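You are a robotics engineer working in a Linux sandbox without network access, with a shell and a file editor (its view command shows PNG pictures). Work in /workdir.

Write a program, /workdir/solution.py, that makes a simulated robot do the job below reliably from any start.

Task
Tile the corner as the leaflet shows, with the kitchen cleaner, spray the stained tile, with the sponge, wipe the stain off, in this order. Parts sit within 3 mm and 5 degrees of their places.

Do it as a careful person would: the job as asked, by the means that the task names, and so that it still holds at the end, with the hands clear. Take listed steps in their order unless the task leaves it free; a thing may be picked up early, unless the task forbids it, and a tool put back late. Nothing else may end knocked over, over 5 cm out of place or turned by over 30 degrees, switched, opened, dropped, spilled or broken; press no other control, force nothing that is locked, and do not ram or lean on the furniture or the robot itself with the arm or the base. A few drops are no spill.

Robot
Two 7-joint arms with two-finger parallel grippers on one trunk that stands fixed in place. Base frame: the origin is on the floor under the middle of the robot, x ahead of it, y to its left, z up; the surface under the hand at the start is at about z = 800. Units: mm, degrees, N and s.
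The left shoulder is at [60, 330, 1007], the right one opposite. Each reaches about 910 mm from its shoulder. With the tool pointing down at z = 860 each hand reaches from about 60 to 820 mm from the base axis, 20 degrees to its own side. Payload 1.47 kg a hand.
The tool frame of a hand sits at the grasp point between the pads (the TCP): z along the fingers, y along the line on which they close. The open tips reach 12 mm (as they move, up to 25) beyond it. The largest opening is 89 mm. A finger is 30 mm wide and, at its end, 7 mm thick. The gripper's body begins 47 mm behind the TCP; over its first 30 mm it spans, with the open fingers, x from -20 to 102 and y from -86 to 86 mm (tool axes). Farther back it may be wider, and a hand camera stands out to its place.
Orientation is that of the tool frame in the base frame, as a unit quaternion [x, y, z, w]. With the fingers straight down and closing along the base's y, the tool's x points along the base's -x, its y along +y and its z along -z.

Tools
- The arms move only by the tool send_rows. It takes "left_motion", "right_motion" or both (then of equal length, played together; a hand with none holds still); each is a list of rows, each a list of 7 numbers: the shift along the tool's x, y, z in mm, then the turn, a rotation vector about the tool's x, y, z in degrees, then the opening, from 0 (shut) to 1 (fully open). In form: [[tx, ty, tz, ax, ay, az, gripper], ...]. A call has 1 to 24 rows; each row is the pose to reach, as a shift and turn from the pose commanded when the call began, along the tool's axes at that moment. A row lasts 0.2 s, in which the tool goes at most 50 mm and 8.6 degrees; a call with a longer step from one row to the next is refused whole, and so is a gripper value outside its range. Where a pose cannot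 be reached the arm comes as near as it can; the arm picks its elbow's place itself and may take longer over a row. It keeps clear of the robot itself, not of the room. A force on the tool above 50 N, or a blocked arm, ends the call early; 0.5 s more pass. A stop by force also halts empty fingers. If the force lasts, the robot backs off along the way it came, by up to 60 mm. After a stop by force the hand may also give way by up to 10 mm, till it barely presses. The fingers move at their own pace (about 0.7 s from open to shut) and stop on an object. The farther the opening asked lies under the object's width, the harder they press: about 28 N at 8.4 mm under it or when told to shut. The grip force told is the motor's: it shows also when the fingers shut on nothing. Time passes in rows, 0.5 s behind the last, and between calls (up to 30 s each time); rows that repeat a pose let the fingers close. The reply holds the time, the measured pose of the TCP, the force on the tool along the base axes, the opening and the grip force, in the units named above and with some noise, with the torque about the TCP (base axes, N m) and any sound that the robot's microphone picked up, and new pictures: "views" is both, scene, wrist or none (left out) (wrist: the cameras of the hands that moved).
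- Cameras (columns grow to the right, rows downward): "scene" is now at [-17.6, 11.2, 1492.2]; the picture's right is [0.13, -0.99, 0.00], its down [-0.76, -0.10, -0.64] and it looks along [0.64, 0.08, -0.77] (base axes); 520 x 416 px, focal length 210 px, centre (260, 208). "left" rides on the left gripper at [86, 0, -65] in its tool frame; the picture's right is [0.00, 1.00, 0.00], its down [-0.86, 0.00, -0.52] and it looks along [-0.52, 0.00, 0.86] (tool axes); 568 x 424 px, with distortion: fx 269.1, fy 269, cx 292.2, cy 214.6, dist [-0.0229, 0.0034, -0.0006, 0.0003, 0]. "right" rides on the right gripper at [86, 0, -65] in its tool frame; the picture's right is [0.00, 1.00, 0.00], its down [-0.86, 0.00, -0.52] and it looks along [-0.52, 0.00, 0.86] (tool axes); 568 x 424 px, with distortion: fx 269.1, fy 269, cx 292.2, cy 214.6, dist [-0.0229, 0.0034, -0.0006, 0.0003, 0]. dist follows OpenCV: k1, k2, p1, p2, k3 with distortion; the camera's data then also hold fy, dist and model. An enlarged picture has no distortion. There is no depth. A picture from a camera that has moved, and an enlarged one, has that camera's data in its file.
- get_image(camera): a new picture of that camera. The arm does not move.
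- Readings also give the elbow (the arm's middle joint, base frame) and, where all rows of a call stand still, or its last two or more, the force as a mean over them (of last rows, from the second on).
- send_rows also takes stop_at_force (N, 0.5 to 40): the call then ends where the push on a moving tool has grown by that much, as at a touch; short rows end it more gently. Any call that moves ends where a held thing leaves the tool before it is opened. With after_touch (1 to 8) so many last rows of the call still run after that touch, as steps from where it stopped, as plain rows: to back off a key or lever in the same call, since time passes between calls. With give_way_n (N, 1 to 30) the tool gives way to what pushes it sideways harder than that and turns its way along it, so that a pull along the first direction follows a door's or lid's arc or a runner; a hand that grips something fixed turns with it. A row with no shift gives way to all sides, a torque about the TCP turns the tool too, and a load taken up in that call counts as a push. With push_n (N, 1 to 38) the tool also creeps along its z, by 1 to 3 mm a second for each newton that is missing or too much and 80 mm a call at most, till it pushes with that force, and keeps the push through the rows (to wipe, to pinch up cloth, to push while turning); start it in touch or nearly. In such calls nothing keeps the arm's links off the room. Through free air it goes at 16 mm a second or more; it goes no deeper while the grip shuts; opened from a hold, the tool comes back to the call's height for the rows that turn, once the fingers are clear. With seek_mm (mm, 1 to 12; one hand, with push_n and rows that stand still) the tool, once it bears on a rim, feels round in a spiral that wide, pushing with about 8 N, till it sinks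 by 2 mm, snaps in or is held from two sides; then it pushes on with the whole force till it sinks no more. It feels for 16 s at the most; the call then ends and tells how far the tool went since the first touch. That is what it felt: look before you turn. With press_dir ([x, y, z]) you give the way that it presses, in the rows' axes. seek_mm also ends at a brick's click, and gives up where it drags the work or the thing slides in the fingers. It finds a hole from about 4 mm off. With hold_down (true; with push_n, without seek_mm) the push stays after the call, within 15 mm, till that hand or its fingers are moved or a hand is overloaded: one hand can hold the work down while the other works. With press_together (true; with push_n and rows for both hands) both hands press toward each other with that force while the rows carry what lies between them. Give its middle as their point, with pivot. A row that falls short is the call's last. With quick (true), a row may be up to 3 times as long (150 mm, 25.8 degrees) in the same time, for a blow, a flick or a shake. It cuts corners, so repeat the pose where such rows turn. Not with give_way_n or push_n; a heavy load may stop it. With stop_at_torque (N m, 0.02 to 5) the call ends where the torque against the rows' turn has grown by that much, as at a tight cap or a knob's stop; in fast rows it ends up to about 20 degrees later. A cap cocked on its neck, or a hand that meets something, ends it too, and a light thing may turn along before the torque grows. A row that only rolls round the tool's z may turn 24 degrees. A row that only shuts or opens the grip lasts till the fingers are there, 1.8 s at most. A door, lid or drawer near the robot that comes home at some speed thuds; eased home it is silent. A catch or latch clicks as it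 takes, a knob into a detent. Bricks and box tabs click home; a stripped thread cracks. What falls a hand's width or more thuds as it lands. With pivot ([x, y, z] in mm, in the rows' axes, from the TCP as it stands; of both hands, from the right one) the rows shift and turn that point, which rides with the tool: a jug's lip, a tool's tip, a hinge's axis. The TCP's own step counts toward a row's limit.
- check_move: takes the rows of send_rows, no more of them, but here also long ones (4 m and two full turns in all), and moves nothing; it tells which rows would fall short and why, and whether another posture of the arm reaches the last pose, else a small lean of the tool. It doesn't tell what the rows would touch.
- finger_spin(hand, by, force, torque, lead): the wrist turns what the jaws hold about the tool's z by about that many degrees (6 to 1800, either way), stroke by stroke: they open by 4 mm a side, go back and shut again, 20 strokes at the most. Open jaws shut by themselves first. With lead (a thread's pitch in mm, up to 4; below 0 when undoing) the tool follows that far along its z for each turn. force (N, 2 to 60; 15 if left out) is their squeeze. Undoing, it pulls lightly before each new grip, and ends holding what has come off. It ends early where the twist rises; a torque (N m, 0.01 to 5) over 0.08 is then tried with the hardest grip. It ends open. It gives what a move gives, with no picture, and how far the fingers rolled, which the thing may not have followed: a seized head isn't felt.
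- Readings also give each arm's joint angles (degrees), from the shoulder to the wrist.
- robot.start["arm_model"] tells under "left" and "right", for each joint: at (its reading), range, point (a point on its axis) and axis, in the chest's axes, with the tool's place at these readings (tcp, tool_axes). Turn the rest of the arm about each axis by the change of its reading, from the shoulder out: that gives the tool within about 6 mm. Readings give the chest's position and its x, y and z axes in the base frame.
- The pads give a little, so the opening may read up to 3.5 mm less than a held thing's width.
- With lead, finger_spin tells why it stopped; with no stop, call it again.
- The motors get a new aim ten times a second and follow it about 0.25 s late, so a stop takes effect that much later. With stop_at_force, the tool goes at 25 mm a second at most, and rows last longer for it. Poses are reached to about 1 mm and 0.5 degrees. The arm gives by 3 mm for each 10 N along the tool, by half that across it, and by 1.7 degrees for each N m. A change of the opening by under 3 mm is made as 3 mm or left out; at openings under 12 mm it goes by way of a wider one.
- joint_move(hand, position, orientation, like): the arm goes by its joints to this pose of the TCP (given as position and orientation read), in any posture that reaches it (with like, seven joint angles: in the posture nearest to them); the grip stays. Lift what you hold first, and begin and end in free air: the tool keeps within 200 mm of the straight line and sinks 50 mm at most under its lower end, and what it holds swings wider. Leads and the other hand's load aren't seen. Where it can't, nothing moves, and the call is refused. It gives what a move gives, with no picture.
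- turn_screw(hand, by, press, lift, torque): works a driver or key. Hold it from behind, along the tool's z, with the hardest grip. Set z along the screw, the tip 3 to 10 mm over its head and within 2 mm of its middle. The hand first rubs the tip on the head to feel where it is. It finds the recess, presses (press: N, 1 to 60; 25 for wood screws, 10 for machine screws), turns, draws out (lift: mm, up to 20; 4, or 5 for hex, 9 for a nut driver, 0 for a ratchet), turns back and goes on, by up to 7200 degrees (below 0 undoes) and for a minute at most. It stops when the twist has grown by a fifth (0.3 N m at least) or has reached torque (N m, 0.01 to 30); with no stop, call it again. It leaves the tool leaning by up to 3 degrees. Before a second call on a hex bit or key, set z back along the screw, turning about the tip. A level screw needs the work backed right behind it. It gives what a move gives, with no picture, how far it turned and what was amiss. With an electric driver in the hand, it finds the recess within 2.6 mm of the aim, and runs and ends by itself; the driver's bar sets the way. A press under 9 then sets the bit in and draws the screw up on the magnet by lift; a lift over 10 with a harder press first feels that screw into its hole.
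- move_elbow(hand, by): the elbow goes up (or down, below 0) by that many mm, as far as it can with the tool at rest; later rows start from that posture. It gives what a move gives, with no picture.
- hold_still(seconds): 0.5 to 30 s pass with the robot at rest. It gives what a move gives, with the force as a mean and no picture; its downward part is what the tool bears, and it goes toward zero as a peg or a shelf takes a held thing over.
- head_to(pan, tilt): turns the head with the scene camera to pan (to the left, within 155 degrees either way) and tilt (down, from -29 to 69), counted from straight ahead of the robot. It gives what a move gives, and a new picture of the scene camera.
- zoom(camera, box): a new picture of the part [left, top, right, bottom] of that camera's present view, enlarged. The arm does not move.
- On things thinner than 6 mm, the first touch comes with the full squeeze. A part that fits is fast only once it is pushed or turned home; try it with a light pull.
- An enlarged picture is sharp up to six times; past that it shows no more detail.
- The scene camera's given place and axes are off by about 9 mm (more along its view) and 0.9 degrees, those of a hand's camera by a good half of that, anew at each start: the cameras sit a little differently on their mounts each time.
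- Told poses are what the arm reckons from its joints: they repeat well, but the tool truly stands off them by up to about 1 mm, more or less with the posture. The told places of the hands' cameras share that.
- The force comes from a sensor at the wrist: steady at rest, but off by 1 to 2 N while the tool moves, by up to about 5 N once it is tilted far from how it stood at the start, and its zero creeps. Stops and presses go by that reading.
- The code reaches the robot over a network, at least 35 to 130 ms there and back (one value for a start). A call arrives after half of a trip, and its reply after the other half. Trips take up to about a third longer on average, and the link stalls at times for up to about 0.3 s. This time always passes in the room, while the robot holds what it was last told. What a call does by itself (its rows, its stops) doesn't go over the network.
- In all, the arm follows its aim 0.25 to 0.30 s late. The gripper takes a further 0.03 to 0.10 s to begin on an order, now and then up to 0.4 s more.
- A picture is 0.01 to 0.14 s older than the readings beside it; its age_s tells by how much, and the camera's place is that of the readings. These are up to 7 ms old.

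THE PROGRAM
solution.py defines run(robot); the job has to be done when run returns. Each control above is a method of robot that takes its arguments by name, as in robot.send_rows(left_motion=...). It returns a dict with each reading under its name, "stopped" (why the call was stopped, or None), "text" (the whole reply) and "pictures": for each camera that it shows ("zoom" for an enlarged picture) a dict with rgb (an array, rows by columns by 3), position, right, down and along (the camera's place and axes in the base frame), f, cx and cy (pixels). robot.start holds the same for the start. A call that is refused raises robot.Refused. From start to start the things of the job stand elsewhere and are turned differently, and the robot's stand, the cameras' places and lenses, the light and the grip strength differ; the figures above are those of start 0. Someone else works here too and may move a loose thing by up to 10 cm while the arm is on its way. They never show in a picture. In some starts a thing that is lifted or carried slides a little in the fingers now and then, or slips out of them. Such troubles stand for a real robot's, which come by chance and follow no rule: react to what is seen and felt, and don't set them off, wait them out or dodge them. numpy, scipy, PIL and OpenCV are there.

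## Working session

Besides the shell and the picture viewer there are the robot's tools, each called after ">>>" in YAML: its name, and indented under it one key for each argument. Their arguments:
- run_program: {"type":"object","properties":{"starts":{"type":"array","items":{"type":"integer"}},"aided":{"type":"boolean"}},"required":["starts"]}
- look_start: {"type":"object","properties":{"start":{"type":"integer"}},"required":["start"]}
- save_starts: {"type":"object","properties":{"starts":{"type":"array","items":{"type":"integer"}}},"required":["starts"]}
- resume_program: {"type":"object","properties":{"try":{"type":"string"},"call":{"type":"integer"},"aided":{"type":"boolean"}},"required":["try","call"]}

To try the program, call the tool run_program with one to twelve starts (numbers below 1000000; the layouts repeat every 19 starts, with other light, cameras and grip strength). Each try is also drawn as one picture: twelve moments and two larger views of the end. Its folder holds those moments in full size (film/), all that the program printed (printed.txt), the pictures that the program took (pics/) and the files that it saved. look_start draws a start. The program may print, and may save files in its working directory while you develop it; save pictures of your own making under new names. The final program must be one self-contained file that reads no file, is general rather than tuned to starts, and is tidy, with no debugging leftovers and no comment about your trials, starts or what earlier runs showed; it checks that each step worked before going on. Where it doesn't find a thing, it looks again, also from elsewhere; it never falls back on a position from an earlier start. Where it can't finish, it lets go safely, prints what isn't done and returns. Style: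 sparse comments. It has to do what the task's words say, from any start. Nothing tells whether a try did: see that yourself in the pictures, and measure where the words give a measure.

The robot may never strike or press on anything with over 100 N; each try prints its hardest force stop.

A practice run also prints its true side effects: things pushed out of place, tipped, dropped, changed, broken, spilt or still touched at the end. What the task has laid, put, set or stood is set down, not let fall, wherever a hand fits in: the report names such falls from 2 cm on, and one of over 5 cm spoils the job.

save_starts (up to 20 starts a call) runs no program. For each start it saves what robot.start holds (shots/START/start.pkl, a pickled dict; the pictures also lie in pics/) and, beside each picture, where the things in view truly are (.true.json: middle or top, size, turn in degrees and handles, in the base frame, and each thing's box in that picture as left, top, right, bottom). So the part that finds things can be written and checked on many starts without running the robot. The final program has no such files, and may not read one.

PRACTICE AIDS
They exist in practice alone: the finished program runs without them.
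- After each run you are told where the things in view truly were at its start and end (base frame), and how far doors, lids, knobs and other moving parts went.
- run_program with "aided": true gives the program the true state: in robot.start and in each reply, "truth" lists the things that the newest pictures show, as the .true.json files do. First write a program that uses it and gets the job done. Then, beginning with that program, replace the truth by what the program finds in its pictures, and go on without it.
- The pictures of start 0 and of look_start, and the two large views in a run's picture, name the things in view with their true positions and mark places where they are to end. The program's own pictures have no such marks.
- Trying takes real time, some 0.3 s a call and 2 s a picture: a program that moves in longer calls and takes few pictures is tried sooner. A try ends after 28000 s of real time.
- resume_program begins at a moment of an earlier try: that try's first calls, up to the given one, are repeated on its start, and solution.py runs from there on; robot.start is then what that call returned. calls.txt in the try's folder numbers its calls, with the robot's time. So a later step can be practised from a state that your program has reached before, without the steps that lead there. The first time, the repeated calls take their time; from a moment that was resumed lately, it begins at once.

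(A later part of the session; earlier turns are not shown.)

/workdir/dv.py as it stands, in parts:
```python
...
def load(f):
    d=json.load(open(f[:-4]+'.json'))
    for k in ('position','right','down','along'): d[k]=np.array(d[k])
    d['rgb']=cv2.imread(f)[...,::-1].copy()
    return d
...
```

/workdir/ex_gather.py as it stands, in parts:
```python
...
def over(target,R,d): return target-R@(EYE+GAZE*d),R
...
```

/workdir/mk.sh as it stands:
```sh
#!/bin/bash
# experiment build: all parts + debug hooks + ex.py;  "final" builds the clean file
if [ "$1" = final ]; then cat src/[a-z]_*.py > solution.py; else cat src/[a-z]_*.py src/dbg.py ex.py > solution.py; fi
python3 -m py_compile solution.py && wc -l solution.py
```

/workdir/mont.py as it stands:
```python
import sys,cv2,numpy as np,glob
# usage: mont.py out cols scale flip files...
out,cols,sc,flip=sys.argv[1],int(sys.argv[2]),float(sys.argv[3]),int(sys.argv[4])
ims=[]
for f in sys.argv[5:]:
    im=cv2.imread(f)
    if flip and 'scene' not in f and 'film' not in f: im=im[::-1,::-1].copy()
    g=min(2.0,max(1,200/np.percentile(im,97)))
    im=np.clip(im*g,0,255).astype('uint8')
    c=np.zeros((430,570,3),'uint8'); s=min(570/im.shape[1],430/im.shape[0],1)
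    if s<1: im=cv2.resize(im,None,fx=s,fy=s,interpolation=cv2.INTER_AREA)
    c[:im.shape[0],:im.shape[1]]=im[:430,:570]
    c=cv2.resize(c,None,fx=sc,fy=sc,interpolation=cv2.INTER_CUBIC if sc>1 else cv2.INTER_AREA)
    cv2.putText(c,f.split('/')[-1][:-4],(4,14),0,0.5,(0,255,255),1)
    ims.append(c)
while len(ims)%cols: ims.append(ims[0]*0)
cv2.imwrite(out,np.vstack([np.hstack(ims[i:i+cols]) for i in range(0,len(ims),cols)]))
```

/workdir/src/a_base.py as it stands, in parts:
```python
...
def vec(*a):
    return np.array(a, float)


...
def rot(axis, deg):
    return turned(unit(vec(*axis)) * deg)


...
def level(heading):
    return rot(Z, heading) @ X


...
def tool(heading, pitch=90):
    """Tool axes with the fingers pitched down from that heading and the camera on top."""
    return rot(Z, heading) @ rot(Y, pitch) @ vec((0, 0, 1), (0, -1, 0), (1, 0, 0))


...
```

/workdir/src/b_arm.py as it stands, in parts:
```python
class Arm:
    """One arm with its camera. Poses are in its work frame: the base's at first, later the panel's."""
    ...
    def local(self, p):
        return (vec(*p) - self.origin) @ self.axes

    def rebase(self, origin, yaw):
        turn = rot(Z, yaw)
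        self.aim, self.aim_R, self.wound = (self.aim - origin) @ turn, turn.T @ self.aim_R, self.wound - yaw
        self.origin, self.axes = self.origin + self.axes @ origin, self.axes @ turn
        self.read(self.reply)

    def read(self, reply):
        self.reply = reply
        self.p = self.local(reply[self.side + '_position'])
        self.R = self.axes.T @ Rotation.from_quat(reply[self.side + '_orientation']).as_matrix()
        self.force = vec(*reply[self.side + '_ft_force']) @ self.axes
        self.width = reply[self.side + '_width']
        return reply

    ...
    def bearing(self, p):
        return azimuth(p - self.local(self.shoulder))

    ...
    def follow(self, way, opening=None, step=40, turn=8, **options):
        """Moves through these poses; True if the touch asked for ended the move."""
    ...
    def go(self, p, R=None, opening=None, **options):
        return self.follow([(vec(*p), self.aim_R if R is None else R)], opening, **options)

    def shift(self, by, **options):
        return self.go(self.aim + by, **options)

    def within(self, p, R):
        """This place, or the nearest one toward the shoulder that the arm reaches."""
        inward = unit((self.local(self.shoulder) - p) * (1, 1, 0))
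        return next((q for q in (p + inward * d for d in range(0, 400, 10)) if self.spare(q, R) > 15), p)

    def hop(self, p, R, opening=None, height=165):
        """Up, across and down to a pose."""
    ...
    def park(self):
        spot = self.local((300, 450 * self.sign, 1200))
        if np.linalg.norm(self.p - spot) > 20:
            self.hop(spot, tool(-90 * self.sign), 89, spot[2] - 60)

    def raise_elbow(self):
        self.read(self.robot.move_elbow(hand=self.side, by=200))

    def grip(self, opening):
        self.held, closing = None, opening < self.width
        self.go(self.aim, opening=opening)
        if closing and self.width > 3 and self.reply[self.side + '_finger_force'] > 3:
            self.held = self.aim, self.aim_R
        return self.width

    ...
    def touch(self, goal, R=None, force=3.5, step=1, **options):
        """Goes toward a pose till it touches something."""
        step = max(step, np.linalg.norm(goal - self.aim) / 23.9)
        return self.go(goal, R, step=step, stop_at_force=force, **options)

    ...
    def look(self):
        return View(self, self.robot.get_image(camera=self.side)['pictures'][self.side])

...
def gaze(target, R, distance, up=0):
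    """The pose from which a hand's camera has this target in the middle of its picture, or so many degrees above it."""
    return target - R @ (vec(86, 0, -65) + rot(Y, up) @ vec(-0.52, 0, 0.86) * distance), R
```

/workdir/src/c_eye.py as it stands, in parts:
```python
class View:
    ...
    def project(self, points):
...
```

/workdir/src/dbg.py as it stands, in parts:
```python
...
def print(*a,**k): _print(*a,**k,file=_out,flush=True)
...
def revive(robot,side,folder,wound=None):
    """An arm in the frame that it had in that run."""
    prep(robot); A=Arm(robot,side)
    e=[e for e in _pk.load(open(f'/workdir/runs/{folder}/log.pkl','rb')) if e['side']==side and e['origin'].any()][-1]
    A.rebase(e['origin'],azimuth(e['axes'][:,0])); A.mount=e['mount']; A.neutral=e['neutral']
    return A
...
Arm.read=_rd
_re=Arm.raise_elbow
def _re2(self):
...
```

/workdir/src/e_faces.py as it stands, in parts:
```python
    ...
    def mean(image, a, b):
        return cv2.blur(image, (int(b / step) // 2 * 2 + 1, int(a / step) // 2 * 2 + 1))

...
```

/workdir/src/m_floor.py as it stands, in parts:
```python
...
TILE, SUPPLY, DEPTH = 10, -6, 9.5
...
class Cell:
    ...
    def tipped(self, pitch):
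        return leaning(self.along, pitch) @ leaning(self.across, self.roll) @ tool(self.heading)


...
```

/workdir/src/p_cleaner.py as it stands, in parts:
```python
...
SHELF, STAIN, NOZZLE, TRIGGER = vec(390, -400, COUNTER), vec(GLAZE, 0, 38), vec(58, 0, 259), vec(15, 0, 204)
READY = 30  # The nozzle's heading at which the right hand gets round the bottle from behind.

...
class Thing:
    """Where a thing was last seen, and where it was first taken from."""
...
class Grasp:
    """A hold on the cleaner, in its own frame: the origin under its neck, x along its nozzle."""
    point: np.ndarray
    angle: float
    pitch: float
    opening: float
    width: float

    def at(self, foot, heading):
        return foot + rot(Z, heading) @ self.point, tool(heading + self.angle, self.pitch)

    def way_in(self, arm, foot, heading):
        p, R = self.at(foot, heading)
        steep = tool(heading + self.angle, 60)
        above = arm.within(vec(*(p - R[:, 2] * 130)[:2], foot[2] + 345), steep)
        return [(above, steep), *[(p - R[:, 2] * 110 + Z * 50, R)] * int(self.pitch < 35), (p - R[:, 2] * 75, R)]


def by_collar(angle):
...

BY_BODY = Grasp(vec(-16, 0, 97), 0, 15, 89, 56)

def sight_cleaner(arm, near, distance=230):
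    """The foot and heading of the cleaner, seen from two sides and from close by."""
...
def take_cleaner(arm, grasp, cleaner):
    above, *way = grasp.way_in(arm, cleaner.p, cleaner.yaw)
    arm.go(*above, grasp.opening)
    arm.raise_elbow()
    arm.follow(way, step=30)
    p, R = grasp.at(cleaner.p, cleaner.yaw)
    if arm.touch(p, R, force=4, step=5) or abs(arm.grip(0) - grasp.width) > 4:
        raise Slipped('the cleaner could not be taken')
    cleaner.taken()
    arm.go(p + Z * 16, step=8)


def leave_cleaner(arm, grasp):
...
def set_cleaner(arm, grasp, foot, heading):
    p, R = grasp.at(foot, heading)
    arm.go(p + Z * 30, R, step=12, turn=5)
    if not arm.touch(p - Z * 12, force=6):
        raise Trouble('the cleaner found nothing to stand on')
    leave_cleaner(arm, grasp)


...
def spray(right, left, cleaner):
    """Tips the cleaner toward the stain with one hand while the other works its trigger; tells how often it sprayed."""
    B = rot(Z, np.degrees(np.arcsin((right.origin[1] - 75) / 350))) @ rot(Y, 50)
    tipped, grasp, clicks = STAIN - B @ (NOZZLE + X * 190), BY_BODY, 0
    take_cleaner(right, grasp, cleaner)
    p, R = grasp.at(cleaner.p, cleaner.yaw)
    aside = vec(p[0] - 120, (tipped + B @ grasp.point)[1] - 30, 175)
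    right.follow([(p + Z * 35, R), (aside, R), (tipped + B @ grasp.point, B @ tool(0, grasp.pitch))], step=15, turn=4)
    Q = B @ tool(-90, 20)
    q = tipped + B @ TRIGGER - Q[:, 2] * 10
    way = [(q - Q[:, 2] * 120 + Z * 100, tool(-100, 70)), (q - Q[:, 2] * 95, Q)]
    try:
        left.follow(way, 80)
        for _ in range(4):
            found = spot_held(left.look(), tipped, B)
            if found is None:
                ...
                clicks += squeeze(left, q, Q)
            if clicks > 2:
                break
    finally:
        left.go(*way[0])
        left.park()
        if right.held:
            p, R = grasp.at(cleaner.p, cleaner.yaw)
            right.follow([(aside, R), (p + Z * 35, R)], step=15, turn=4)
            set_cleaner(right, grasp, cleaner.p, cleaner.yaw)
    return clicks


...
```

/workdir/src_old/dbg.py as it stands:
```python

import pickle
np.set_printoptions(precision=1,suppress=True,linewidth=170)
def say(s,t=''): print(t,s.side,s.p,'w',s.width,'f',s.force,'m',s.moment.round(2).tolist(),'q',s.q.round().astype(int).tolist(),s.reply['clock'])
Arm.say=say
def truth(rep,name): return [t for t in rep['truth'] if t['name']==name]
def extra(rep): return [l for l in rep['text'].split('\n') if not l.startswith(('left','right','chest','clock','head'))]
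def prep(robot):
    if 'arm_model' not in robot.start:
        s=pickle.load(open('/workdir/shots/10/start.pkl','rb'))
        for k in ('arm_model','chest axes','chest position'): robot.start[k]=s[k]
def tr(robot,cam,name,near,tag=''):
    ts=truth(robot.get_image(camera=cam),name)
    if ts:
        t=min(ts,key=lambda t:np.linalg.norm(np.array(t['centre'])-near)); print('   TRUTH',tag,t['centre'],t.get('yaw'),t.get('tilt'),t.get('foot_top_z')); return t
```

>>> resume_program:
  try: "052_start122"
  call: 439
  aided: true

```text
start 122: the program ran to its end; ended at 847 s after 23 calls; force stops 0; side effects: none; picture: runs/053_start122/film.png
truly, at the start (base frame, mm): white floor tile middle [335.0, 285.0, 824.0], turned 0.0 degrees; white floor tile middle [308.0, 155.0, 824.0], turned -90.0 degrees; white floor tile middle [308.0, -139.0, 824.0], turned -90.0 degrees; white floor tile middle [308.0, -286.0, 824.0], turned -90.0 degrees; grey floor tile middle [482.0, 265.0, 824.0], turned 0.0 degrees; grey floor tile middle [482.0, 335.0, 824.0], turned 0.0 degrees; grey floor tile middle [308.0, 8.0, 824.0], turned -90.0 degrees; skirting tile middle [529.0, -286.0, 863.0], turned -90.0 degrees; stained tile middle [385.0, -286.0, 863.0], turned -90.0 degrees; skirting tile middle [433.0, -286.0, 863.0], turned -90.0 degrees; skirting tile middle [481.0, -286.0, 863.0], turned -90.0 degrees; kitchen cleaner middle [838.0, -420.0, 935.0], turned -74.0 degrees; sponge middle [725.0, -333.0, 816.0]; corner panel middle [456.0, 10.0, 873.0], turned -90.0 degrees; tiling board middle [405.0, -10.0, 816.0], turned -90.0 degrees; tiling leaflet middle [469.0, -625.0, 933.0], turned -110.0 degrees
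truly, at the end (base frame, mm): white floor tile middle [450.0, 103.0, 840.0], turned 180.0 degrees; white floor tile middle [450.0, 161.0, 840.0], turned -180.0 degrees; white floor tile middle [450.0, -71.0, 840.0], turned 0.0 degrees; white floor tile middle [450.0, -129.0, 840.0], turned 0.0 degrees; grey floor tile middle [451.0, 16.0, 840.0], turned -90.0 degrees; grey floor tile middle [489.0, 16.0, 840.0], turned -90.0 degrees; grey floor tile middle [412.0, 16.0, 840.0], turned -90.0 degrees; skirting tile middle [450.0, -165.0, 873.0], turned 180.0 degrees; stained tile middle [515.0, 16.0, 873.0], turned -90.0 degrees; skirting tile middle [515.0, 132.0, 873.0], turned -90.0 degrees; skirting tile middle [515.0, -100.0, 873.0], turned -90.0 degrees; kitchen cleaner middle [268.0, 57.0, 973.0], turned 170.0 degrees; sponge middle [725.0, -333.0, 816.0]; kitchen cleaner trigger middle [363.0, 41.0, 986.0], turned to -0.0 degrees (shut 0.0, open 20.0); tiling board middle [405.0, -10.0, 816.0], turned -90.0 degrees; corner panel middle [456.0, 10.0, 873.0], turned -90.0 degrees
truly, parts that move: blue nozzle turns from 0 (shut) to 90 (open) degrees: 0 at the start, 0 to 0 on the way, 0 at the end; left double base unit door turns from 0 (shut) to 108 (open) degrees: 0 at the start, 0 to 0 on the way, 0 at the end; top drawer slides from 0 (shut) to 475 (open) mm: 0 at the start, 0 to 0 on the way, 0 at the end; second drawer slides from 0 (shut) to 475 (open) mm: 0 at the start, 0 to 0 on the way, 0 at the end; kitchen cleaner trigger turns from 0 (shut) to 20 (open) degrees: -0 at the start, -0 to -0 on the way, -0 at the end; soap dispenser pump slides from 0 (shut) to 13 (open) mm: -0 at the start, -0 to -0 on the way, -0 at the end
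```

```bash
cd /workdir; cat $(ls -d runs/*_start122|tail -1)/dbg.txt | sed 's/  */ /g;s/array//' | cut -c1-300
```

```text
up [-20.4 16.5 123.2] F [ 0.2 0.9 -8.5] M [ -50. 40. -100.] 56.1 22.8 [(([ -4.7, 26.2, 160.3]), 0)]
aside [-140.4 20.2 175.1] F [ 0.1 0.5 -8.6] M [-30. 20. -60.] 56.1 23.3 [(([-124.7, 29.3, 212.3]), 0)]
-9.738796158946432 [-229.4 49.7 136.1]
0 [-140.4 19.2 174.9] F [ 0.5 0.7 -8.5] M [ -30. 40. -110.] 56.1 22.5 [(([-122.7, 16.3, 212.3]), 1)]
10 [-158.2 26.4 167.4] F [ 0.5 0.7 -8.3] M [ -39.9 70. -100. ] 56.1 23.0 [(([-133.7, 22.3, 201.3]), 9)]
20 [-176. 31.8 159.4] F [ 0.3 1. -8.2] M [ -79.9 80.1 -120. ] 56.1 23.2 [(([-146.7, 26.3, 189.3]), 19)]
30 [-193.8 38.1 151.9] F [ 0.4 0.6 -8.1] M [-69.9 100.1 -70. ] 56.1 22.7 [(([-159.7, 32.3, 175.3]), 30)]
40 [-211.3 44.1 144.1] F [ 0.3 0.8 -8.1] M [-99.9 100.1 -70. ] 56.1 22.9 [(([-169.7, 36.3, 157.3]), 45)]
50 [-229.2 49.7 135.7] F [ 0.2 0.9 -8.4] M [-119.9 70.1 -60. ] 56.1 23.1 [(([-182.7, 41.4, 137.3]), 60)]
```

```bash
cd /workdir; cat > ex.py <<'EOF'
from PIL import Image
def run(robot):
    A=revive(robot,'right','052_start122'); A.opening=0
    def M():
        out=[]
        for _ in range(4):
            r=A.read(robot.hold_still(seconds=0.5)); out.append(np.r_[vec(*r['right_moment'])@A.axes*1000,A.force])
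        return np.mean(out,0)
    foot,heading=vec(-6.7,24.2,10),30.43; grasp=BY_BODY
    p,R=grasp.at(foot,heading); spot=vec(-140,20,230)
    def sweep():
        out=[]
        A.follow([(p + Z * 35, R), (spot, R)], step=15, turn=4)
        for a in (0,-30,25):
            A.go(spot,tool(0,15+a),step=10,turn=3); out.append(M())
        A.follow([(spot,R),(p + Z * 35, R)], step=15, turn=4)
        return np.array(out)
    full=sweep()
    A.touch(p-Z*12,force=6); A.grip(89); A.shift(-R[:,2]*100,step=15)
    A.go(spot); empty=[]
    for a in (0,-30,25):
        A.go(spot,tool(0,15+a),step=10,turn=3); empty.append(M())
    print(full); print(np.array(empty)); print(full-empty)
    t=foot+Z*120
    for i,(h,pi) in enumerate([(heading+90,20),(heading,20)]):
        P,Q=gaze(t,tool(h,pi),330,15); A.go(vec(*A.aim[:2],380)); A.go(vec(*P[:2],380),Q); A.go(P)
        v=A.look(); im=v.picture['rgb'].copy()
        side=level(heading+90*i)
        pts=foot+np.arange(-70,70,0.25)[None,:,None]*side+np.arange(280,-5,-0.25)[:,None,None]*Z
        im=cv2.remap(im,v.project(pts).astype('f4'),None,cv2.INTER_CUBIC)
        im[::80,::4]=(255,0,0); im[::4,40::80]=(255,0,0)
        Image.fromarray(im).save(f'z{i}.png')
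EOF
./mk.sh
```

```text
1403 solution.py
```

>>> resume_program:
  try: "052_start122"
  call: 439
  aided: true

```text
start 122: the program crashed; ended at 892 s after 39 calls; force stops 0; side effects: tile corner leaflet is still touched; picture: runs/054_start122/film.png
truly, at the start (base frame, mm): white floor tile middle [335.0, 285.0, 824.0], turned 0.0 degrees; white floor tile middle [308.0, 155.0, 824.0], turned -90.0 degrees; white floor tile middle [308.0, -139.0, 824.0], turned -90.0 degrees; white floor tile middle [308.0, -286.0, 824.0], turned -90.0 degrees; grey floor tile middle [482.0, 265.0, 824.0], turned 0.0 degrees; grey floor tile middle [482.0, 335.0, 824.0], turned 0.0 degrees; grey floor tile middle [308.0, 8.0, 824.0], turned -90.0 degrees; skirting tile middle [529.0, -286.0, 863.0], turned -90.0 degrees; stained tile middle [385.0, -286.0, 863.0], turned -90.0 degrees; skirting tile middle [433.0, -286.0, 863.0], turned -90.0 degrees; skirting tile middle [481.0, -286.0, 863.0], turned -90.0 degrees; kitchen cleaner middle [838.0, -420.0, 935.0], turned -74.0 degrees; sponge middle [725.0, -333.0, 816.0]; corner panel middle [456.0, 10.0, 873.0], turned -90.0 degrees; tiling board middle [405.0, -10.0, 816.0], turned -90.0 degrees; tiling leaflet middle [469.0, -625.0, 933.0], turned -110.0 degrees
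truly, at the end (base frame, mm): white floor tile middle [450.0, 103.0, 840.0], turned 180.0 degrees; white floor tile middle [450.0, 161.0, 840.0], turned -180.0 degrees; white floor tile middle [450.0, -71.0, 840.0], turned 0.0 degrees; white floor tile middle [450.0, -129.0, 840.0], turned 0.0 degrees; grey floor tile middle [451.0, 16.0, 840.0], turned -90.0 degrees; grey floor tile middle [489.0, 16.0, 840.0], turned -90.0 degrees; grey floor tile middle [412.0, 16.0, 840.0], turned -90.0 degrees; skirting tile middle [450.0, -165.0, 873.0], turned 180.0 degrees; stained tile middle [515.0, 16.0, 873.0], turned -90.0 degrees; skirting tile middle [515.0, 132.0, 873.0], turned -90.0 degrees; skirting tile middle [515.0, -100.0, 873.0], turned -90.0 degrees; kitchen cleaner middle [446.0, 42.0, 980.0], turned -150.0 degrees; sponge middle [725.0, -333.0, 816.0]; kitchen cleaner trigger middle [478.0, 60.0, 1070.0], turned to -0.0 degrees (shut 0.0, open 20.0); spray head middle [771.0, -28.0, 945.0], turned -97.0 degrees; blue nozzle middle [778.0, 23.0, 1068.0], turned to 0.0 degrees (shut 0.0, open 90.0)
truly, parts that move: blue nozzle turns from 0 (shut) to 90 (open) degrees: 0 at the start, 0 to 0 on the way, 0 at the end; blue trigger turns from 0 (shut) to 30 (open) degrees: -0 at the start, -0 to -0 on the way, -0 at the end; kitchen cleaner trigger turns from 0 (shut) to 20 (open) degrees: -0 at the start, -0 to -0 on the way, -0 at the end
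Traceback (most recent call last):
  File "solution.py", line 1397, in run
    P,Q=gaze(t,tool(h,pi),330,15); A.go(vec(*A.aim[:2],380)); A.go(vec(*P[:2],380),Q); A.go(P)
                                                                                       ~~~~^^^
  File "solution.py", line 168, in go
    return self.follow([(vec(*p), self.aim_R if R is None else R)], opening, **options)
           ~~~~~~~~~~~^^^^^^^^^^^^^^^^^^^^^^^^^^^^^^^^^^^^^^^^^^^^^^^^^^^^^^^^^^^^^^^^^
  File "solution.py", line 1349, in _fo
    r=_follow(self,way,*a,**k)
  File "solution.py", line 162, in follow
    raise Trouble(f'the {self.side} arm was {stopped}')
<run_path>.Trouble: the right arm was stopped in row 4 (right hand): the arm was blocked; the commanded pose is now the measured one
```

```bash
cd /workdir; r=$(ls -d runs/*_start122|tail -1); cat $r/dbg.txt | cut -c1-300;  python3 mont.py v/a.png 2 0.6 0 $r/z0.png $r/z1.png
```

```text
[[ -27.5   30.   -87.5    0.4    0.6   -8.5]
 [  32.4  -77.5 -127.5    0.1    0.8   -9.1]
 [ -82.4   80.1  -87.5    0.4    0.8   -8.3]]
[[ -47.6 -102.5 -132.5    0.3    0.9   -0.6]
 [  39.8 -220.  -165.     0.4    1.2   -1.2]
 [-102.5  -22.4 -100.     0.6    0.9   -0.5]]
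[[ 20.1 132.5  45.    0.1  -0.3  -7.9]
 [ -7.4 142.5  37.5  -0.3  -0.3  -7.9]
 [ 20.1 102.5  12.5  -0.2  -0.1  -7.9]][ WARN:0@0.012] global loadsave.cpp:275 findDecoder imread_('runs/054_start122/z0.png'): can't open/read file: check file path/integrity
Traceback (most recent call last):
  File "/workdir/mont.py", line 8, in <module>
    g=min(2.0,max(1,200/np.percentile(im,97)))
                        ~~~~~~~~~~~~~^^^^^^^
TypeError: unsupported operand type(s) for -: 'NoneType' and 'NoneType'
```

View /workdir/v/a.png

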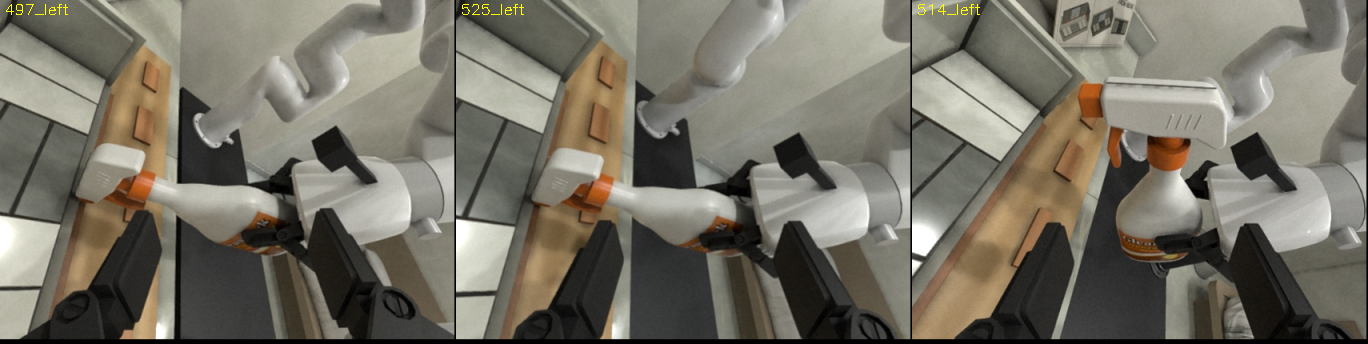

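```bash
cd /workdir; cat > ex.py <<'EOF'
from PIL import Image
def run(robot):
    A=revive(robot,'right','052_start122'); L=revive(robot,'left','052_start122')
    foot,heading=vec(-6.7,24.2,10),30.43
    t=foot+Z*120
    for i,(a,h) in enumerate([(L,heading-90),(A,heading)]):
        P,Q=gaze(t,tool(h,10),260,10); a.go(vec(*P[:2],380),tool(h,50)); a.go(P,Q)
        v=a.look(); im=v.picture['rgb'].copy(); print(v.eye-foot)
        side=level(heading+90*i)
        pts=foot+np.arange(-70,70,0.25)[None,:,None]*side+np.arange(220,-5,-0.25)[:,None,None]*Z
        im=cv2.remap(im,v.project(pts).astype('f4'),None,cv2.INTER_CUBIC)
        im[::80,::4]=(255,0,0); im[::4,40::80]=(255,0,0)
        Image.fromarray(im).save(f'z{i}.png')
        a.go(vec(*P[:2],380),tool(h,50))
EOF
./mk.sh;  awk '$2>800 && $2<816' runs/052_start122/calls.txt | tr '\n' ';' | sed 's/ s send_rows//g'
```

```text
1385 solution.py
429 800.3 s move_elbow;430 801.7;431 801.8 s get_image;432 803.8;433 803.9 s get_image;434 808.1;435 809.0 s move_elbow;436 811.7;437 815.4;
```

>>> resume_program:
  try: "052_start122"
  call: 433
  aided: true

```text
start 122: the program ran to its end; ended at 820 s after 8 calls; force stops 0; side effects: none; picture: runs/055_start122/film.png
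truly, at the start (base frame, mm): white floor tile middle [335.0, 285.0, 824.0], turned 0.0 degrees; white floor tile middle [308.0, 155.0, 824.0], turned -90.0 degrees; white floor tile middle [308.0, -139.0, 824.0], turned -90.0 degrees; white floor tile middle [308.0, -286.0, 824.0], turned -90.0 degrees; grey floor tile middle [482.0, 265.0, 824.0], turned 0.0 degrees; grey floor tile middle [482.0, 335.0, 824.0], turned 0.0 degrees; grey floor tile middle [308.0, 8.0, 824.0], turned -90.0 degrees; skirting tile middle [529.0, -286.0, 863.0], turned -90.0 degrees; stained tile middle [385.0, -286.0, 863.0], turned -90.0 degrees; skirting tile middle [433.0, -286.0, 863.0], turned -90.0 degrees; skirting tile middle [481.0, -286.0, 863.0], turned -90.0 degrees; kitchen cleaner middle [838.0, -420.0, 935.0], turned -74.0 degrees; sponge middle [725.0, -333.0, 816.0]; corner panel middle [456.0, 10.0, 873.0], turned -90.0 degrees; tiling board middle [405.0, -10.0, 816.0], turned -90.0 degrees; tiling leaflet middle [469.0, -625.0, 933.0], turned -110.0 degrees
truly, at the end (base frame, mm): white floor tile middle [450.0, 103.0, 840.0], turned 180.0 degrees; white floor tile middle [450.0, 161.0, 840.0], turned -180.0 degrees; white floor tile middle [450.0, -71.0, 840.0], turned 0.0 degrees; white floor tile middle [450.0, -129.0, 840.0], turned 0.0 degrees; grey floor tile middle [451.0, 16.0, 840.0], turned -90.0 degrees; grey floor tile middle [489.0, 16.0, 840.0], turned -90.0 degrees; grey floor tile middle [412.0, 16.0, 840.0], turned -90.0 degrees; skirting tile middle [450.0, -165.0, 873.0], turned 180.0 degrees; stained tile middle [515.0, 16.0, 873.0], turned -90.0 degrees; skirting tile middle [515.0, 132.0, 873.0], turned -90.0 degrees; skirting tile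 middle [515.0, -100.0, 873.0], turned -90.0 degrees; kitchen cleaner middle [446.0, 42.0, 980.0], turned -150.0 degrees; sponge middle [725.0, -333.0, 816.0]; kitchen cleaner trigger middle [478.0, 60.0, 1070.0], turned to -0.0 degrees (shut 0.0, open 20.0); corner panel middle [456.0, 10.0, 873.0], turned -90.0 degrees; tiling board middle [405.0, -10.0, 816.0], turned -90.0 degrees
truly, parts that move: blue nozzle turns from 0 (shut) to 90 (open) degrees: 0 at the start, 0 to 0 on the way, 0 at the end; left double base unit door turns from 0 (shut) to 108 (open) degrees: 0 at the start, 0 to 0 on the way, 0 at the end; top drawer slides from 0 (shut) to 475 (open) mm: 0 at the start, 0 to 0 on the way, 0 at the end; second drawer slides from 0 (shut) to 475 (open) mm: 0 at the start, 0 to 0 on the way, 0 at the end; kitchen cleaner trigger turns from 0 (shut) to 20 (open) degrees: -0 at the start, -0 to -0 on the way, -0 at the end; soap dispenser pump slides from 0 (shut) to 13 (open) mm: -0 at the start, -0 to -0 on the way, -0 at the end
```

```bash
cd /workdir; r=$(ls -d runs/*_start122|tail -1); cat $r/dbg.txt | cut -c1-300;  python3 mont.py v/a.png 2 0.8 0 $r/z0.png $r/z1.png 2>&1 | tail -1
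```

```text
[-115.2  194.2  252.4]
[-193.4 -111.4  258.2]
```

View /workdir/v/a.png

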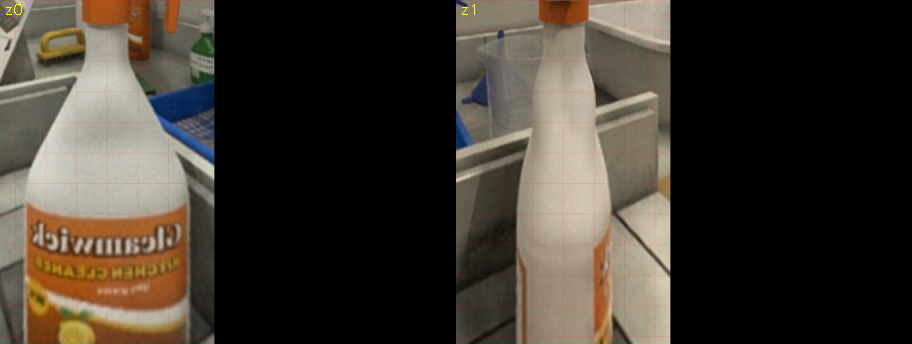

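```bash
cd /workdir; cat > ex.py <<'EOF'
def run(robot):
  try:
    A=revive(robot,'right','052_start122'); Arm.raise_elbow=lambda s:None
    c=Thing(vec(-6.7,24.2,10),30.43)
    def tilt():
        ts=[t for t in robot.get_image(camera='right').get('truth') or [] if t['name']=='kitchen cleaner']
        return ts[0]['tilt']
    for x,z,pi in ((-16,108,15),(-16,84,15),(-9,97,15),(-9,108,15),(-16,118,15),(-24,97,15)):
        g=Grasp(vec(x,0,z),0,pi,89,56)
        try: take_cleaner(A,g,c)
        except Slipped: print('no',A.width,A.p-g.at(c.p,c.yaw)[0]); leave_cleaner(A,g); continue
        p,R=g.at(c.p,c.yaw); spot=vec(-170,20,230)
        A.follow([(p + Z * 35, R), (spot, R)], step=15, turn=4); out=[]
        for a in (0,20,30,40,50,60,70):
            A.go(spot,tool(0,pi+a),turn=3); A.read(robot.hold_still(seconds=2)); s=tilt()-a; out.append(s)
            if abs(s)>3: break
        print('=====',x,z,A.width,out)
        g=replace(g,pitch=pi-s); p,R=g.at(c.p,c.yaw)
        A.follow([(spot,R),(p+Z*35,R)],step=15,turn=4); set_cleaner(A,g,c.p,c.yaw)
        c.p,c.yaw=sight_cleaner(A,c.p)
  except Exception as e:
    import traceback; print(traceback.format_exc()[-300:])
EOF
./mk.sh
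```

```text
1393 solution.py
```

>>> resume_program:
  try: "052_start122"
  call: 433
  aided: true

```text
start 122: the program ran to its end; ended at 916 s after 55 calls; force stops 0; side effects: none; picture: runs/056_start122/film.png
truly, at the start (base frame, mm): white floor tile middle [335.0, 285.0, 824.0], turned 0.0 degrees; white floor tile middle [308.0, 155.0, 824.0], turned -90.0 degrees; white floor tile middle [308.0, -139.0, 824.0], turned -90.0 degrees; white floor tile middle [308.0, -286.0, 824.0], turned -90.0 degrees; grey floor tile middle [482.0, 265.0, 824.0], turned 0.0 degrees; grey floor tile middle [482.0, 335.0, 824.0], turned 0.0 degrees; grey floor tile middle [308.0, 8.0, 824.0], turned -90.0 degrees; skirting tile middle [529.0, -286.0, 863.0], turned -90.0 degrees; stained tile middle [385.0, -286.0, 863.0], turned -90.0 degrees; skirting tile middle [433.0, -286.0, 863.0], turned -90.0 degrees; skirting tile middle [481.0, -286.0, 863.0], turned -90.0 degrees; kitchen cleaner middle [838.0, -420.0, 935.0], turned -74.0 degrees; sponge middle [725.0, -333.0, 816.0]; corner panel middle [456.0, 10.0, 873.0], turned -90.0 degrees; tiling board middle [405.0, -10.0, 816.0], turned -90.0 degrees; tiling leaflet middle [469.0, -625.0, 933.0], turned -110.0 degrees
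truly, at the end (base frame, mm): white floor tile middle [450.0, 103.0, 840.0], turned 180.0 degrees; white floor tile middle [450.0, 161.0, 840.0], turned -180.0 degrees; white floor tile middle [450.0, -129.0, 840.0], turned 0.0 degrees; grey floor tile middle [451.0, 16.0, 840.0], turned -90.0 degrees; grey floor tile middle [489.0, 16.0, 840.0], turned -90.0 degrees; skirting tile middle [450.0, -165.0, 873.0], turned 180.0 degrees; stained tile middle [515.0, 16.0, 873.0], turned -90.0 degrees; skirting tile middle [515.0, 132.0, 873.0], turned -90.0 degrees; skirting tile middle [515.0, -100.0, 873.0], turned -90.0 degrees; kitchen cleaner middle [395.0, 51.0, 1075.0], turned -149.0 degrees; sponge middle [725.0, -333.0, 816.0]; corner panel middle [456.0, 10.0, 873.0], turned -90.0 degrees; tiling board middle [405.0, -10.0, 816.0], turned -90.0 degrees; measuring jug middle [725.0, 150.0, 872.0], turned 110.0 degrees; spray head middle [771.0, -28.0, 945.0], turned -97.0 degrees; blue trigger middle [778.0, 24.0, 1032.0], turned to -0.0 degrees (shut 0.0, open 30.0)
truly, parts that move: kitchen cleaner trigger turns from 0 (shut) to 20 (open) degrees: -0 at the start, -0 to -0 on the way, -0 at the end; blue trigger turns from 0 (shut) to 30 (open) degrees: -0 at the start, -0 to -0 on the way, -0 at the end
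```

```bash
cd /workdir; r=$(ls -d runs/*_start122|tail -1); grep -v "spot_\|take_\|set_c" $r/dbg.txt | cut -c1-200
```

```text
===== -16 108 56.1 [0, 0, 0, 0, 0, 0, 0]
 sight_cleaner ([-7.2 25.3 10. ] 30.13) q[-34,-9,42,96,-138,-73,114] t874.7
===== -16 84 56.1 [0, 0, 57]
, in _fo
    r=_follow(self,way,*a,**k)
  File "solution.py", line 162, in follow
    raise Trouble(f'the {self.side} arm was {stopped}')
<run_path>.Trouble: the right arm was stopped in row 16 (right hand): the arm was blocked (hand on something outside); the commanded pose is now the measured one
```

```bash
cd /workdir; sed -i 's/for x,z,pi in (.*/for x,z,pi in ((-16,113,15),(-16,119,15),(-16,125,15),(-16,103,15)):/; s/for a in (0,20,30,40,50,60,70)/for a in (0,30,45,60,75,90)/; s/c.p,c.yaw=sight_cleaner(A,c.p)/print(qs(A))/; s/spot=vec(-170,20,230)/spot=vec(-190,20,200)/' ex.py; ./mk.sh
```

```text
1393 solution.py
```

>>> resume_program:
  try: "052_start122"
  call: 433
  aided: true

```text
start 122: the program ran to its end; ended at 1003 s after 97 calls; force stops 0; side effects: none; picture: runs/057_start122/film.png
truly, at the start (base frame, mm): white floor tile middle [335.0, 285.0, 824.0], turned 0.0 degrees; white floor tile middle [308.0, 155.0, 824.0], turned -90.0 degrees; white floor tile middle [308.0, -139.0, 824.0], turned -90.0 degrees; white floor tile middle [308.0, -286.0, 824.0], turned -90.0 degrees; grey floor tile middle [482.0, 265.0, 824.0], turned 0.0 degrees; grey floor tile middle [482.0, 335.0, 824.0], turned 0.0 degrees; grey floor tile middle [308.0, 8.0, 824.0], turned -90.0 degrees; skirting tile middle [529.0, -286.0, 863.0], turned -90.0 degrees; stained tile middle [385.0, -286.0, 863.0], turned -90.0 degrees; skirting tile middle [433.0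, -286.0, 863.0], turned -90.0 degrees; skirting tile middle [481.0, -286.0, 863.0], turned -90.0 degrees; kitchen cleaner middle [838.0, -420.0, 935.0], turned -74.0 degrees; sponge middle [725.0, -333.0, 816.0]; corner panel middle [456.0, 10.0, 873.0], turned -90.0 degrees; tiling board middle [405.0, -10.0, 816.0], turned -90.0 degrees; tiling leaflet middle [469.0, -625.0, 933.0], turned -110.0 degrees
truly, at the end (base frame, mm): white floor tile middle [450.0, 103.0, 840.0], turned 180.0 degrees; white floor tile middle [450.0, 161.0, 840.0], turned -180.0 degrees; white floor tile middle [450.0, -71.0, 840.0], turned 0.0 degrees; white floor tile middle [450.0, -129.0, 840.0], turned 0.0 degrees; grey floor tile middle [451.0, 16.0, 840.0], turned -90.0 degrees; grey floor tile middle [489.0, 16.0, 840.0], turned -90.0 degrees; grey floor tile middle [412.0, 16.0, 840.0], turned -90.0 degrees; skirting tile middle [450.0, -165.0, 873.0], turned 180.0 degrees; stained tile middle [515.0, 16.0, 873.0], turned -90.0 degrees; skirting tile middle [515.0, 132.0, 873.0], turned -90.0 degrees; skirting tile middle [515.0, -100.0, 873.0], turned -90.0 degrees; kitchen cleaner middle [445.0, 40.0, 980.0], turned -150.0 degrees; sponge middle [725.0, -333.0, 816.0]; corner panel middle [456.0, 10.0, 873.0], turned -90.0 degrees; tiling board middle [405.0, -10.0, 816.0], turned -90.0 degrees; measuring jug middle [725.0, 150.0, 872.0], turned 110.0 degrees
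truly, parts that move: kitchen cleaner trigger turns from 0 (shut) to 20 (open) degrees: -0 at the start, -0 to -0 on the way, -0 at the end
```

```bash
cd /workdir; r=$(ls -d runs/*_start122|tail -1); grep -v "spot_\|set_c" $r/dbg.txt | cut -c1-200
```

```text
 take_cleaner None [-20.6  16.6 139. ] w 55.5 23.3 F [ 0.   0.8 -9.2] q[45,-9,4,146,-148,35,158] t815.0
===== -16 113 55.5 [0, 0, 0, 0, 0, 0]
q[-50,-35,58,88,-141,-81,165] t868.5
 take_cleaner None [-20.7  15.4 145. ] w 55.5 23.0 F [ 0.2  0.9 -8.7] q[38,-10,11,145,-148,33,160] t878.3
===== -16 119 55.5 [1, 0, -1, -1, -1, -2]
q[72,-35,-11,121,-22,68,34] t931.5
 take_cleaner None [-20.   15.4 151.4] w 55.5 22.7 F [ 1.3  1.4 -7.6] q[43,-10,6,145,-147,33,157] t941.7
===== -16 125 55.5 [0, -1, -1, -1, -3, -8]
q[-57,-41,56,88,-133,-85,159] t994.8
  take_cleaner RAISED Trouble('the right arm could not reach its goal') [-41.    4.4 119.9] q [-48, -87, 84, 159, -24, -59, 99] 1002.8
^^^^^^^^^^^^^^^^^^^^^^^^^^^^^^^^^^^^^^^^^^^^^^^^^^^^^^^^^^^^
  File "solution.py", line 1349, in _fo
    r=_follow(self,way,*a,**k)
  File "solution.py", line 164, in follow
    raise Trouble(f'the {self.side} arm could not reach its goal')
<run_path>.Trouble: the right arm could not reach its goal
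```

```bash
cd /workdir; python3 - <<'EOF'
def sub(f,*pairs):
    s=open('src/'+f).read()
    for a,b in pairs:
        assert s.count(a)==1,(f,a,s.count(a))
        s=s.replace(a,b)
    open('src/'+f,'w').write(s)
sub('b_arm.py',("""    def raise_elbow(self):
        self.read(self.robot.move_elbow(hand=self.side, by=200))

""",""))
sub('p_cleaner.py',("    arm.raise_elbow()\n    arm.follow(way","    arm.follow(way"),("step=30)\n    arm.raise_elbow()\n","step=30)\n"),
("""        p, R = self.at(foot, heading)
        steep = tool(heading + self.angle, 60)
        above = arm.within(vec(*(p - R[:, 2] * 130)[:2], foot[2] + 345), steep)
        return [(above, steep), *[(p - R[:, 2] * 110 + Z * 50, R)] * int(self.pitch < 35), (p - R[:, 2] * 75, R)]
""","""        p, R = self.at(foot, heading)
        steep = tool(heading + self.angle - self.swerve, 60)
        above = arm.within(vec(*(p - R[:, 2] * 130)[:2], foot[2] + 345), steep)
        low = p - R[:, 2] * 110 + Z * 50, tool(heading + self.angle - self.swerve / 2, self.pitch + self.swerve / 2)
        return [(above, steep), *[low] * int(self.pitch < 35), (p - R[:, 2] * 75, R)]
"""),
("    width: float\n","    width: float\n    swerve: float = 0  # Coming in from one side keeps the wrist from straightening and flipping over.\n"),
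("BY_BODY = Grasp(vec(-16, 0, 97), 0, 15, 89, 56)","BY_BODY = Grasp(vec(-16, 0, 112), 0, 15, 89, 56, 40)  # Held here, the bottle balances when it is tipped."),
("""    aside = vec(p[0] - 120, (tipped + B @ grasp.point)[1] - 30, 175)
    right.follow([(p + Z * 35, R), (aside, R), (""","""    aside = vec(p[0] - 120, (tipped + B @ grasp.point)[1] - 15, 185), tool(10, 35)
    right.follow([(p + Z * 35, R), aside, ("""),
("right.follow([(aside, R), (p + Z * 35, R)]","right.follow([aside, (p + Z * 35, R)]"))
s=open('src/dbg.py').read(); s=s[:s.index('_re=Arm.raise_elbow')]; open('src/dbg.py','w').write(s)
EOF
cat > ex.py <<'EOF'
def run(robot):
    A=Arm(robot,'right'); L=Arm(robot,'left'); A.park(); L.park()
    q=lambda: str(np.round(A.reply['right_joint angles']).astype(int).tolist()).replace(' ','')
    for px,py in ((406,10),(406,160),(506,60),(406,-40),(456,110)):
      A.rebase(A.local((px-5.8,py+5.7,835)),0); print(px,py)
      foot=vec(-6, np.clip(40 - A.origin[1], -60, 100), TILE)
      for heading in (24,36):
        try:
          target=foot+Z*235
          for side in (-24,24): A.hop(*gaze(target, tool(A.bearing(target) + side, 50), 230, 21), height=340)
          g=BY_BODY; way=g.way_in(A,foot,heading); out=[q()]
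          A.go(*way[0]); out.append(q()); A.follow(way[1:],step=30); p,R=g.at(foot,heading); A.go(p,step=5); out.append(q())
          B = rot(Z, np.degrees(np.arcsin((A.origin[1] - 75) / 350))) @ rot(Y, 50); tipped=STAIN - B @ (NOZZLE + X * 190)
          aside = vec(p[0] - 120, (tipped + B @ g.point)[1] - 15, 185), tool(10, 35)
          A.follow([(p + Z * 35, R), aside, (tipped + B @ g.point, B @ tool(0, g.pitch))], step=15, turn=4); out.append(q())
          A.follow([aside, (p + Z * 35, R)], step=15, turn=4); A.go(p,step=5); out.append(q())
          leave_cleaner(A,g); out.append(q())
        except Trouble as e: out+=[str(e),q(),str(A.p)]
        print(*out)
EOF
./mk.sh
```

```text
1382 solution.py
```

>>> run_program:
  starts: [2]
  aided: true

```text
start 2: the program ran to its end; ended at 330 s after 119 calls; force stops 0; side effects: none; picture: runs/058_start2/film.png
truly, at the start (base frame, mm): white floor tile middle [385.0, 335.0, 824.0], turned 0.0 degrees; white floor tile middle [358.0, 205.0, 824.0], turned -90.0 degrees; white floor tile middle [358.0, -89.0, 824.0], turned -90.0 degrees; white floor tile middle [358.0, -236.0, 824.0], turned -90.0 degrees; grey floor tile middle [532.0, 315.0, 824.0], turned 0.0 degrees; grey floor tile middle [532.0, 385.0, 824.0], turned 0.0 degrees; grey floor tile middle [358.0, 58.0, 824.0], turned -90.0 degrees; skirting tile middle [579.0, -236.0, 863.0], turned -90.0 degrees; stained tile middle [435.0, -236.0, 863.0], turned -90.0 degrees; skirting tile middle [483.0, -236.0, 863.0], turned -90.0 degrees; skirting tile middle [531.0, -236.0, 863.0], turned -90.0 degrees; kitchen cleaner middle [886.0, -303.0, 935.0], turned 90.0 degrees; sponge middle [757.0, -279.0, 816.0]; corner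 panel middle [506.0, 60.0, 873.0], turned -90.0 degrees; tiling board middle [455.0, 40.0, 816.0], turned -90.0 degrees
truly, at the end (base frame, mm): white floor tile middle [385.0, 335.0, 824.0], turned 0.0 degrees; white floor tile middle [358.0, 205.0, 824.0], turned -90.0 degrees; white floor tile middle [358.0, -89.0, 824.0], turned -90.0 degrees; white floor tile middle [358.0, -236.0, 824.0], turned -90.0 degrees; grey floor tile middle [532.0, 315.0, 824.0], turned 0.0 degrees; grey floor tile middle [532.0, 385.0, 824.0], turned 0.0 degrees; grey floor tile middle [358.0, 58.0, 824.0], turned -90.0 degrees; skirting tile middle [579.0, -236.0, 863.0], turned -90.0 degrees; stained tile middle [435.0, -236.0, 863.0], turned -90.0 degrees; skirting tile middle [483.0, -236.0, 863.0], turned -90.0 degrees; skirting tile middle [531.0, -236.0, 863.0], turned -90.0 degrees; kitchen cleaner middle [886.0, -303.0, 935.0], turned 90.0 degrees; sponge middle [757.0, -279.0, 816.0]; corner panel middle [506.0, 60.0, 873.0], turned -90.0 degrees; tiling board middle [455.0, 40.0, 816.0], turned -90.0 degrees
```

```bash
cd /workdir; r=$(ls -d runs/*_start2|tail -1); cat $r/dbg.txt | cut -c1-260
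```

```text
406 10
[31,-42,-5,132,28,62,-52] [-15,-53,49,108,17,89,47] [40,-11,21,152,-128,44,152] [56,-12,28,129,-21,65,102] [38,-11,23,151,-128,44,152] [52,-22,18,107,-23,91,83]
[88,-59,-36,132,-23,60,-12] [55,-30,11,115,-23,84,69] [46,-13,8,153,-152,37,163] [55,-12,29,129,-21,65,102] [43,-13,11,153,-153,36,165] [49,-32,15,116,-20,82,67]
406 160
[86,-44,-36,128,-9,52,-23] [51,-10,24,95,-26,94,89] [41,0,26,141,-121,50,146] [59,-14,22,133,-23,52,79] [40,0,26,141,-122,49,146] [49,-10,26,95,-26,93,89]
[86,-44,-36,128,-10,52,-22] [54,-19,16,106,-24,84,74] [39,-3,20,143,-143,39,157] [58,-14,23,133,-22,52,79] [36,-3,24,143,-143,39,158] [47,-20,21,106,-21,83,72]
506 60
[77,-41,-38,125,-9,51,-24] [46,-15,12,102,-26,84,75] [34,1,13,139,-144,39,157] [50,-9,21,128,-25,55,86] [31,1,16,139,-144,39,156] [43,-15,15,102,-25,83,74]
[77,-40,-38,125,-8,51,-24] [47,-22,6,110,-24,76,60] [47,0,-5,139,-170,34,173] [59,-8,12,127,-27,56,87] [43,0,-1,139,-170,34,173] [43,-22,9,110,-22,75,58]
406 -40
[82,-56,-34,133,-17,58,-16] [44,-23,23,107,-21,90,81] [24,-12,36,151,-127,42,154] [42,-13,38,127,-18,68,106] [20,-13,40,151,-128,40,155] [40,-24,26,107,-19,89,80]
[80,-55,-33,133,-15,58,-18] [47,-31,16,116,-19,82,66] [78,-14,-25,154,-151,40,156] [84,-10,0,127,-26,70,113] [74,-14,-21,154,-151,40,156] [75,-30,-2,114,-30,88,76]
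456 110
[98,-57,-43,127,-32,60,-6] [72,-15,-2,102,-30,91,85] [62,-3,-8,144,-134,44,151] [76,-11,1,130,-29,56,86] [61,-3,-6,144,-134,44,152] [71,-15,-2,102,-30,91,84]
[98,-57,-43,127,-31,60,-6] [73,-24,-6,110,-31,83,71] [70,-5,-22,144,-159,37,164] [81,-11,-3,130,-30,56,87] [67,-5,-18,144,-158,37,164] [68,-24,-3,111,-29,82,70]
```

```bash
cd /workdir; sed -i 's/^READY = 30/READY = 25/' src/p_cleaner.py; cat > t.py <<'EOF'
import pickle,numpy as np,cv2
np.set_printoptions(precision=1,suppress=True)
L=pickle.load(open('runs/052_start114/log.pkl','rb'))
k=0
for i,e in enumerate(L):
    if e['clock']>330:
        ts=[t for t in e['truth'] or [] if 'grey' in t['name'] and abs(t['centre'][0]-386)<5]
        print(i,e['side'],e['clock'],e['p'],[((np.array(t['centre'])-e['origin'])@e['axes'],t.get('tilt'),t.get('foot_top_z')) for t in ts])
        cv2.imwrite(f'v/t{i}.png',e['pic']['rgb'][...,::-1])
print(ts)
EOF
python3 t.py
```

```text
23 left 337.3 [-33.3 181.3 169.3] [(array([-14.2, 208.3, -12.7]), 16, [810.0, 833.0])]
24 left 342.8 [ 31.2 249.5 103.7] [(array([-14.2, 208.3, -12.7]), 16, [810.0, 833.0])]
25 left 398.1 [-44.9 272.3 237.5] [(array([-14.2, 208.3, -12.7]), 16, [810.0, 833.0])]
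26 left 404.4 [-13.9 210.8 101.2] [(array([-14.2, 208.3, -12.7]), 16, [810.0, 833.0])]
27 left 419.6 [-80.3  64.3 237.3] [(array([-14.2, 208.3, -12.7]), 16, [810.0, 833.0])]
28 left 426.4 [-14.9 205.2 103.5] [(array([-14.2, 208.3, -12.7]), 16, [810.0, 833.0])]
29 left 439.1 [-73.2 302.4 236.9] [(array([-14.2, 208.3, -12.7]), 16, [810.0, 833.0])]
30 left 443.8 [-13.7 210.8 103.9] [(array([-14.2, 208.3, -12.7]), 16, [810.0, 833.0])]
31 left 458.4 [-89.6 -73.8 237.5] [(array([-14.2, 208.3, -12.7]), 16, [810.0, 833.0])]
32 left 462.1 [-97.  213.7 237.5] [(array([-14.2, 208.3, -12.7]), 16, [810.0, 833.0])]
33 left 468.1 [-142.6   -7.8  101.4] [(array([-14.2, 208.3, -12.7]), 16, [810.0, 833.0])]
34 right 523.7 [ -45.6 -270.4  237.1] [(array([-13.6, 209.7, -13.7]), 16, [810.0, 833.0])]
35 right 527.7 [-82.1 -65.5 237.2] [(array([-13.6, 209.7, -13.7]), 16, [810.0, 833.0])]
36 right 532.8 [ -72.8 -302.1  238.1] [(array([-13.6, 209.7, -13.7]), 16, [810.0, 833.0])]
37 right 537.6 [-92.   73.1 236.1] [(array([-13.6, 209.7, -13.7]), 16, [810.0, 833.0])]
38 right 541.3 [ -97.9 -213.6  237.2] [(array([-13.6, 209.7, -13.7]), 16, [810.0, 833.0])]
[{'name': 'grey floor tile', 'centre': [386.0, 376.0, 822.0], 'size': [113.0, 36.0, 10.0], 'yaw': -5.0, 'tilt': 16, 'foot_top_z': [810.0, 833.0]}]
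```

```bash
cd /workdir; python3 mont.py v/a.png 3 0.9 0 v/t23.png v/t26.png v/t27.png; grep -h -A12 "lost what" runs/036_start40/dbg.txt | sed 's/  */ /g' | cut -c1-150 | head -8
```

```text
 lay_tile RAISED Slipped('the left hand lost what it held') [-27.6 316.7 79.7] q [-116, 18, 112, 133, -21, 56, 8] 421.5
 loose_tiles ()
 loose_tiles ()
 loose_tiles (([-142.4 -7.8 -10.3] 89.91))
 loose_tiles ()
 loose_tiles (([-142.1 -7.2 -11.2] 90.21) ([ 38.4 -115.7 10.5] 90.00))
 loose_tiles (([-141.6 -8.6 -9.2] 90.18))
 loose_tiles (([-142. -7.3 -9.3] 89.95))
```

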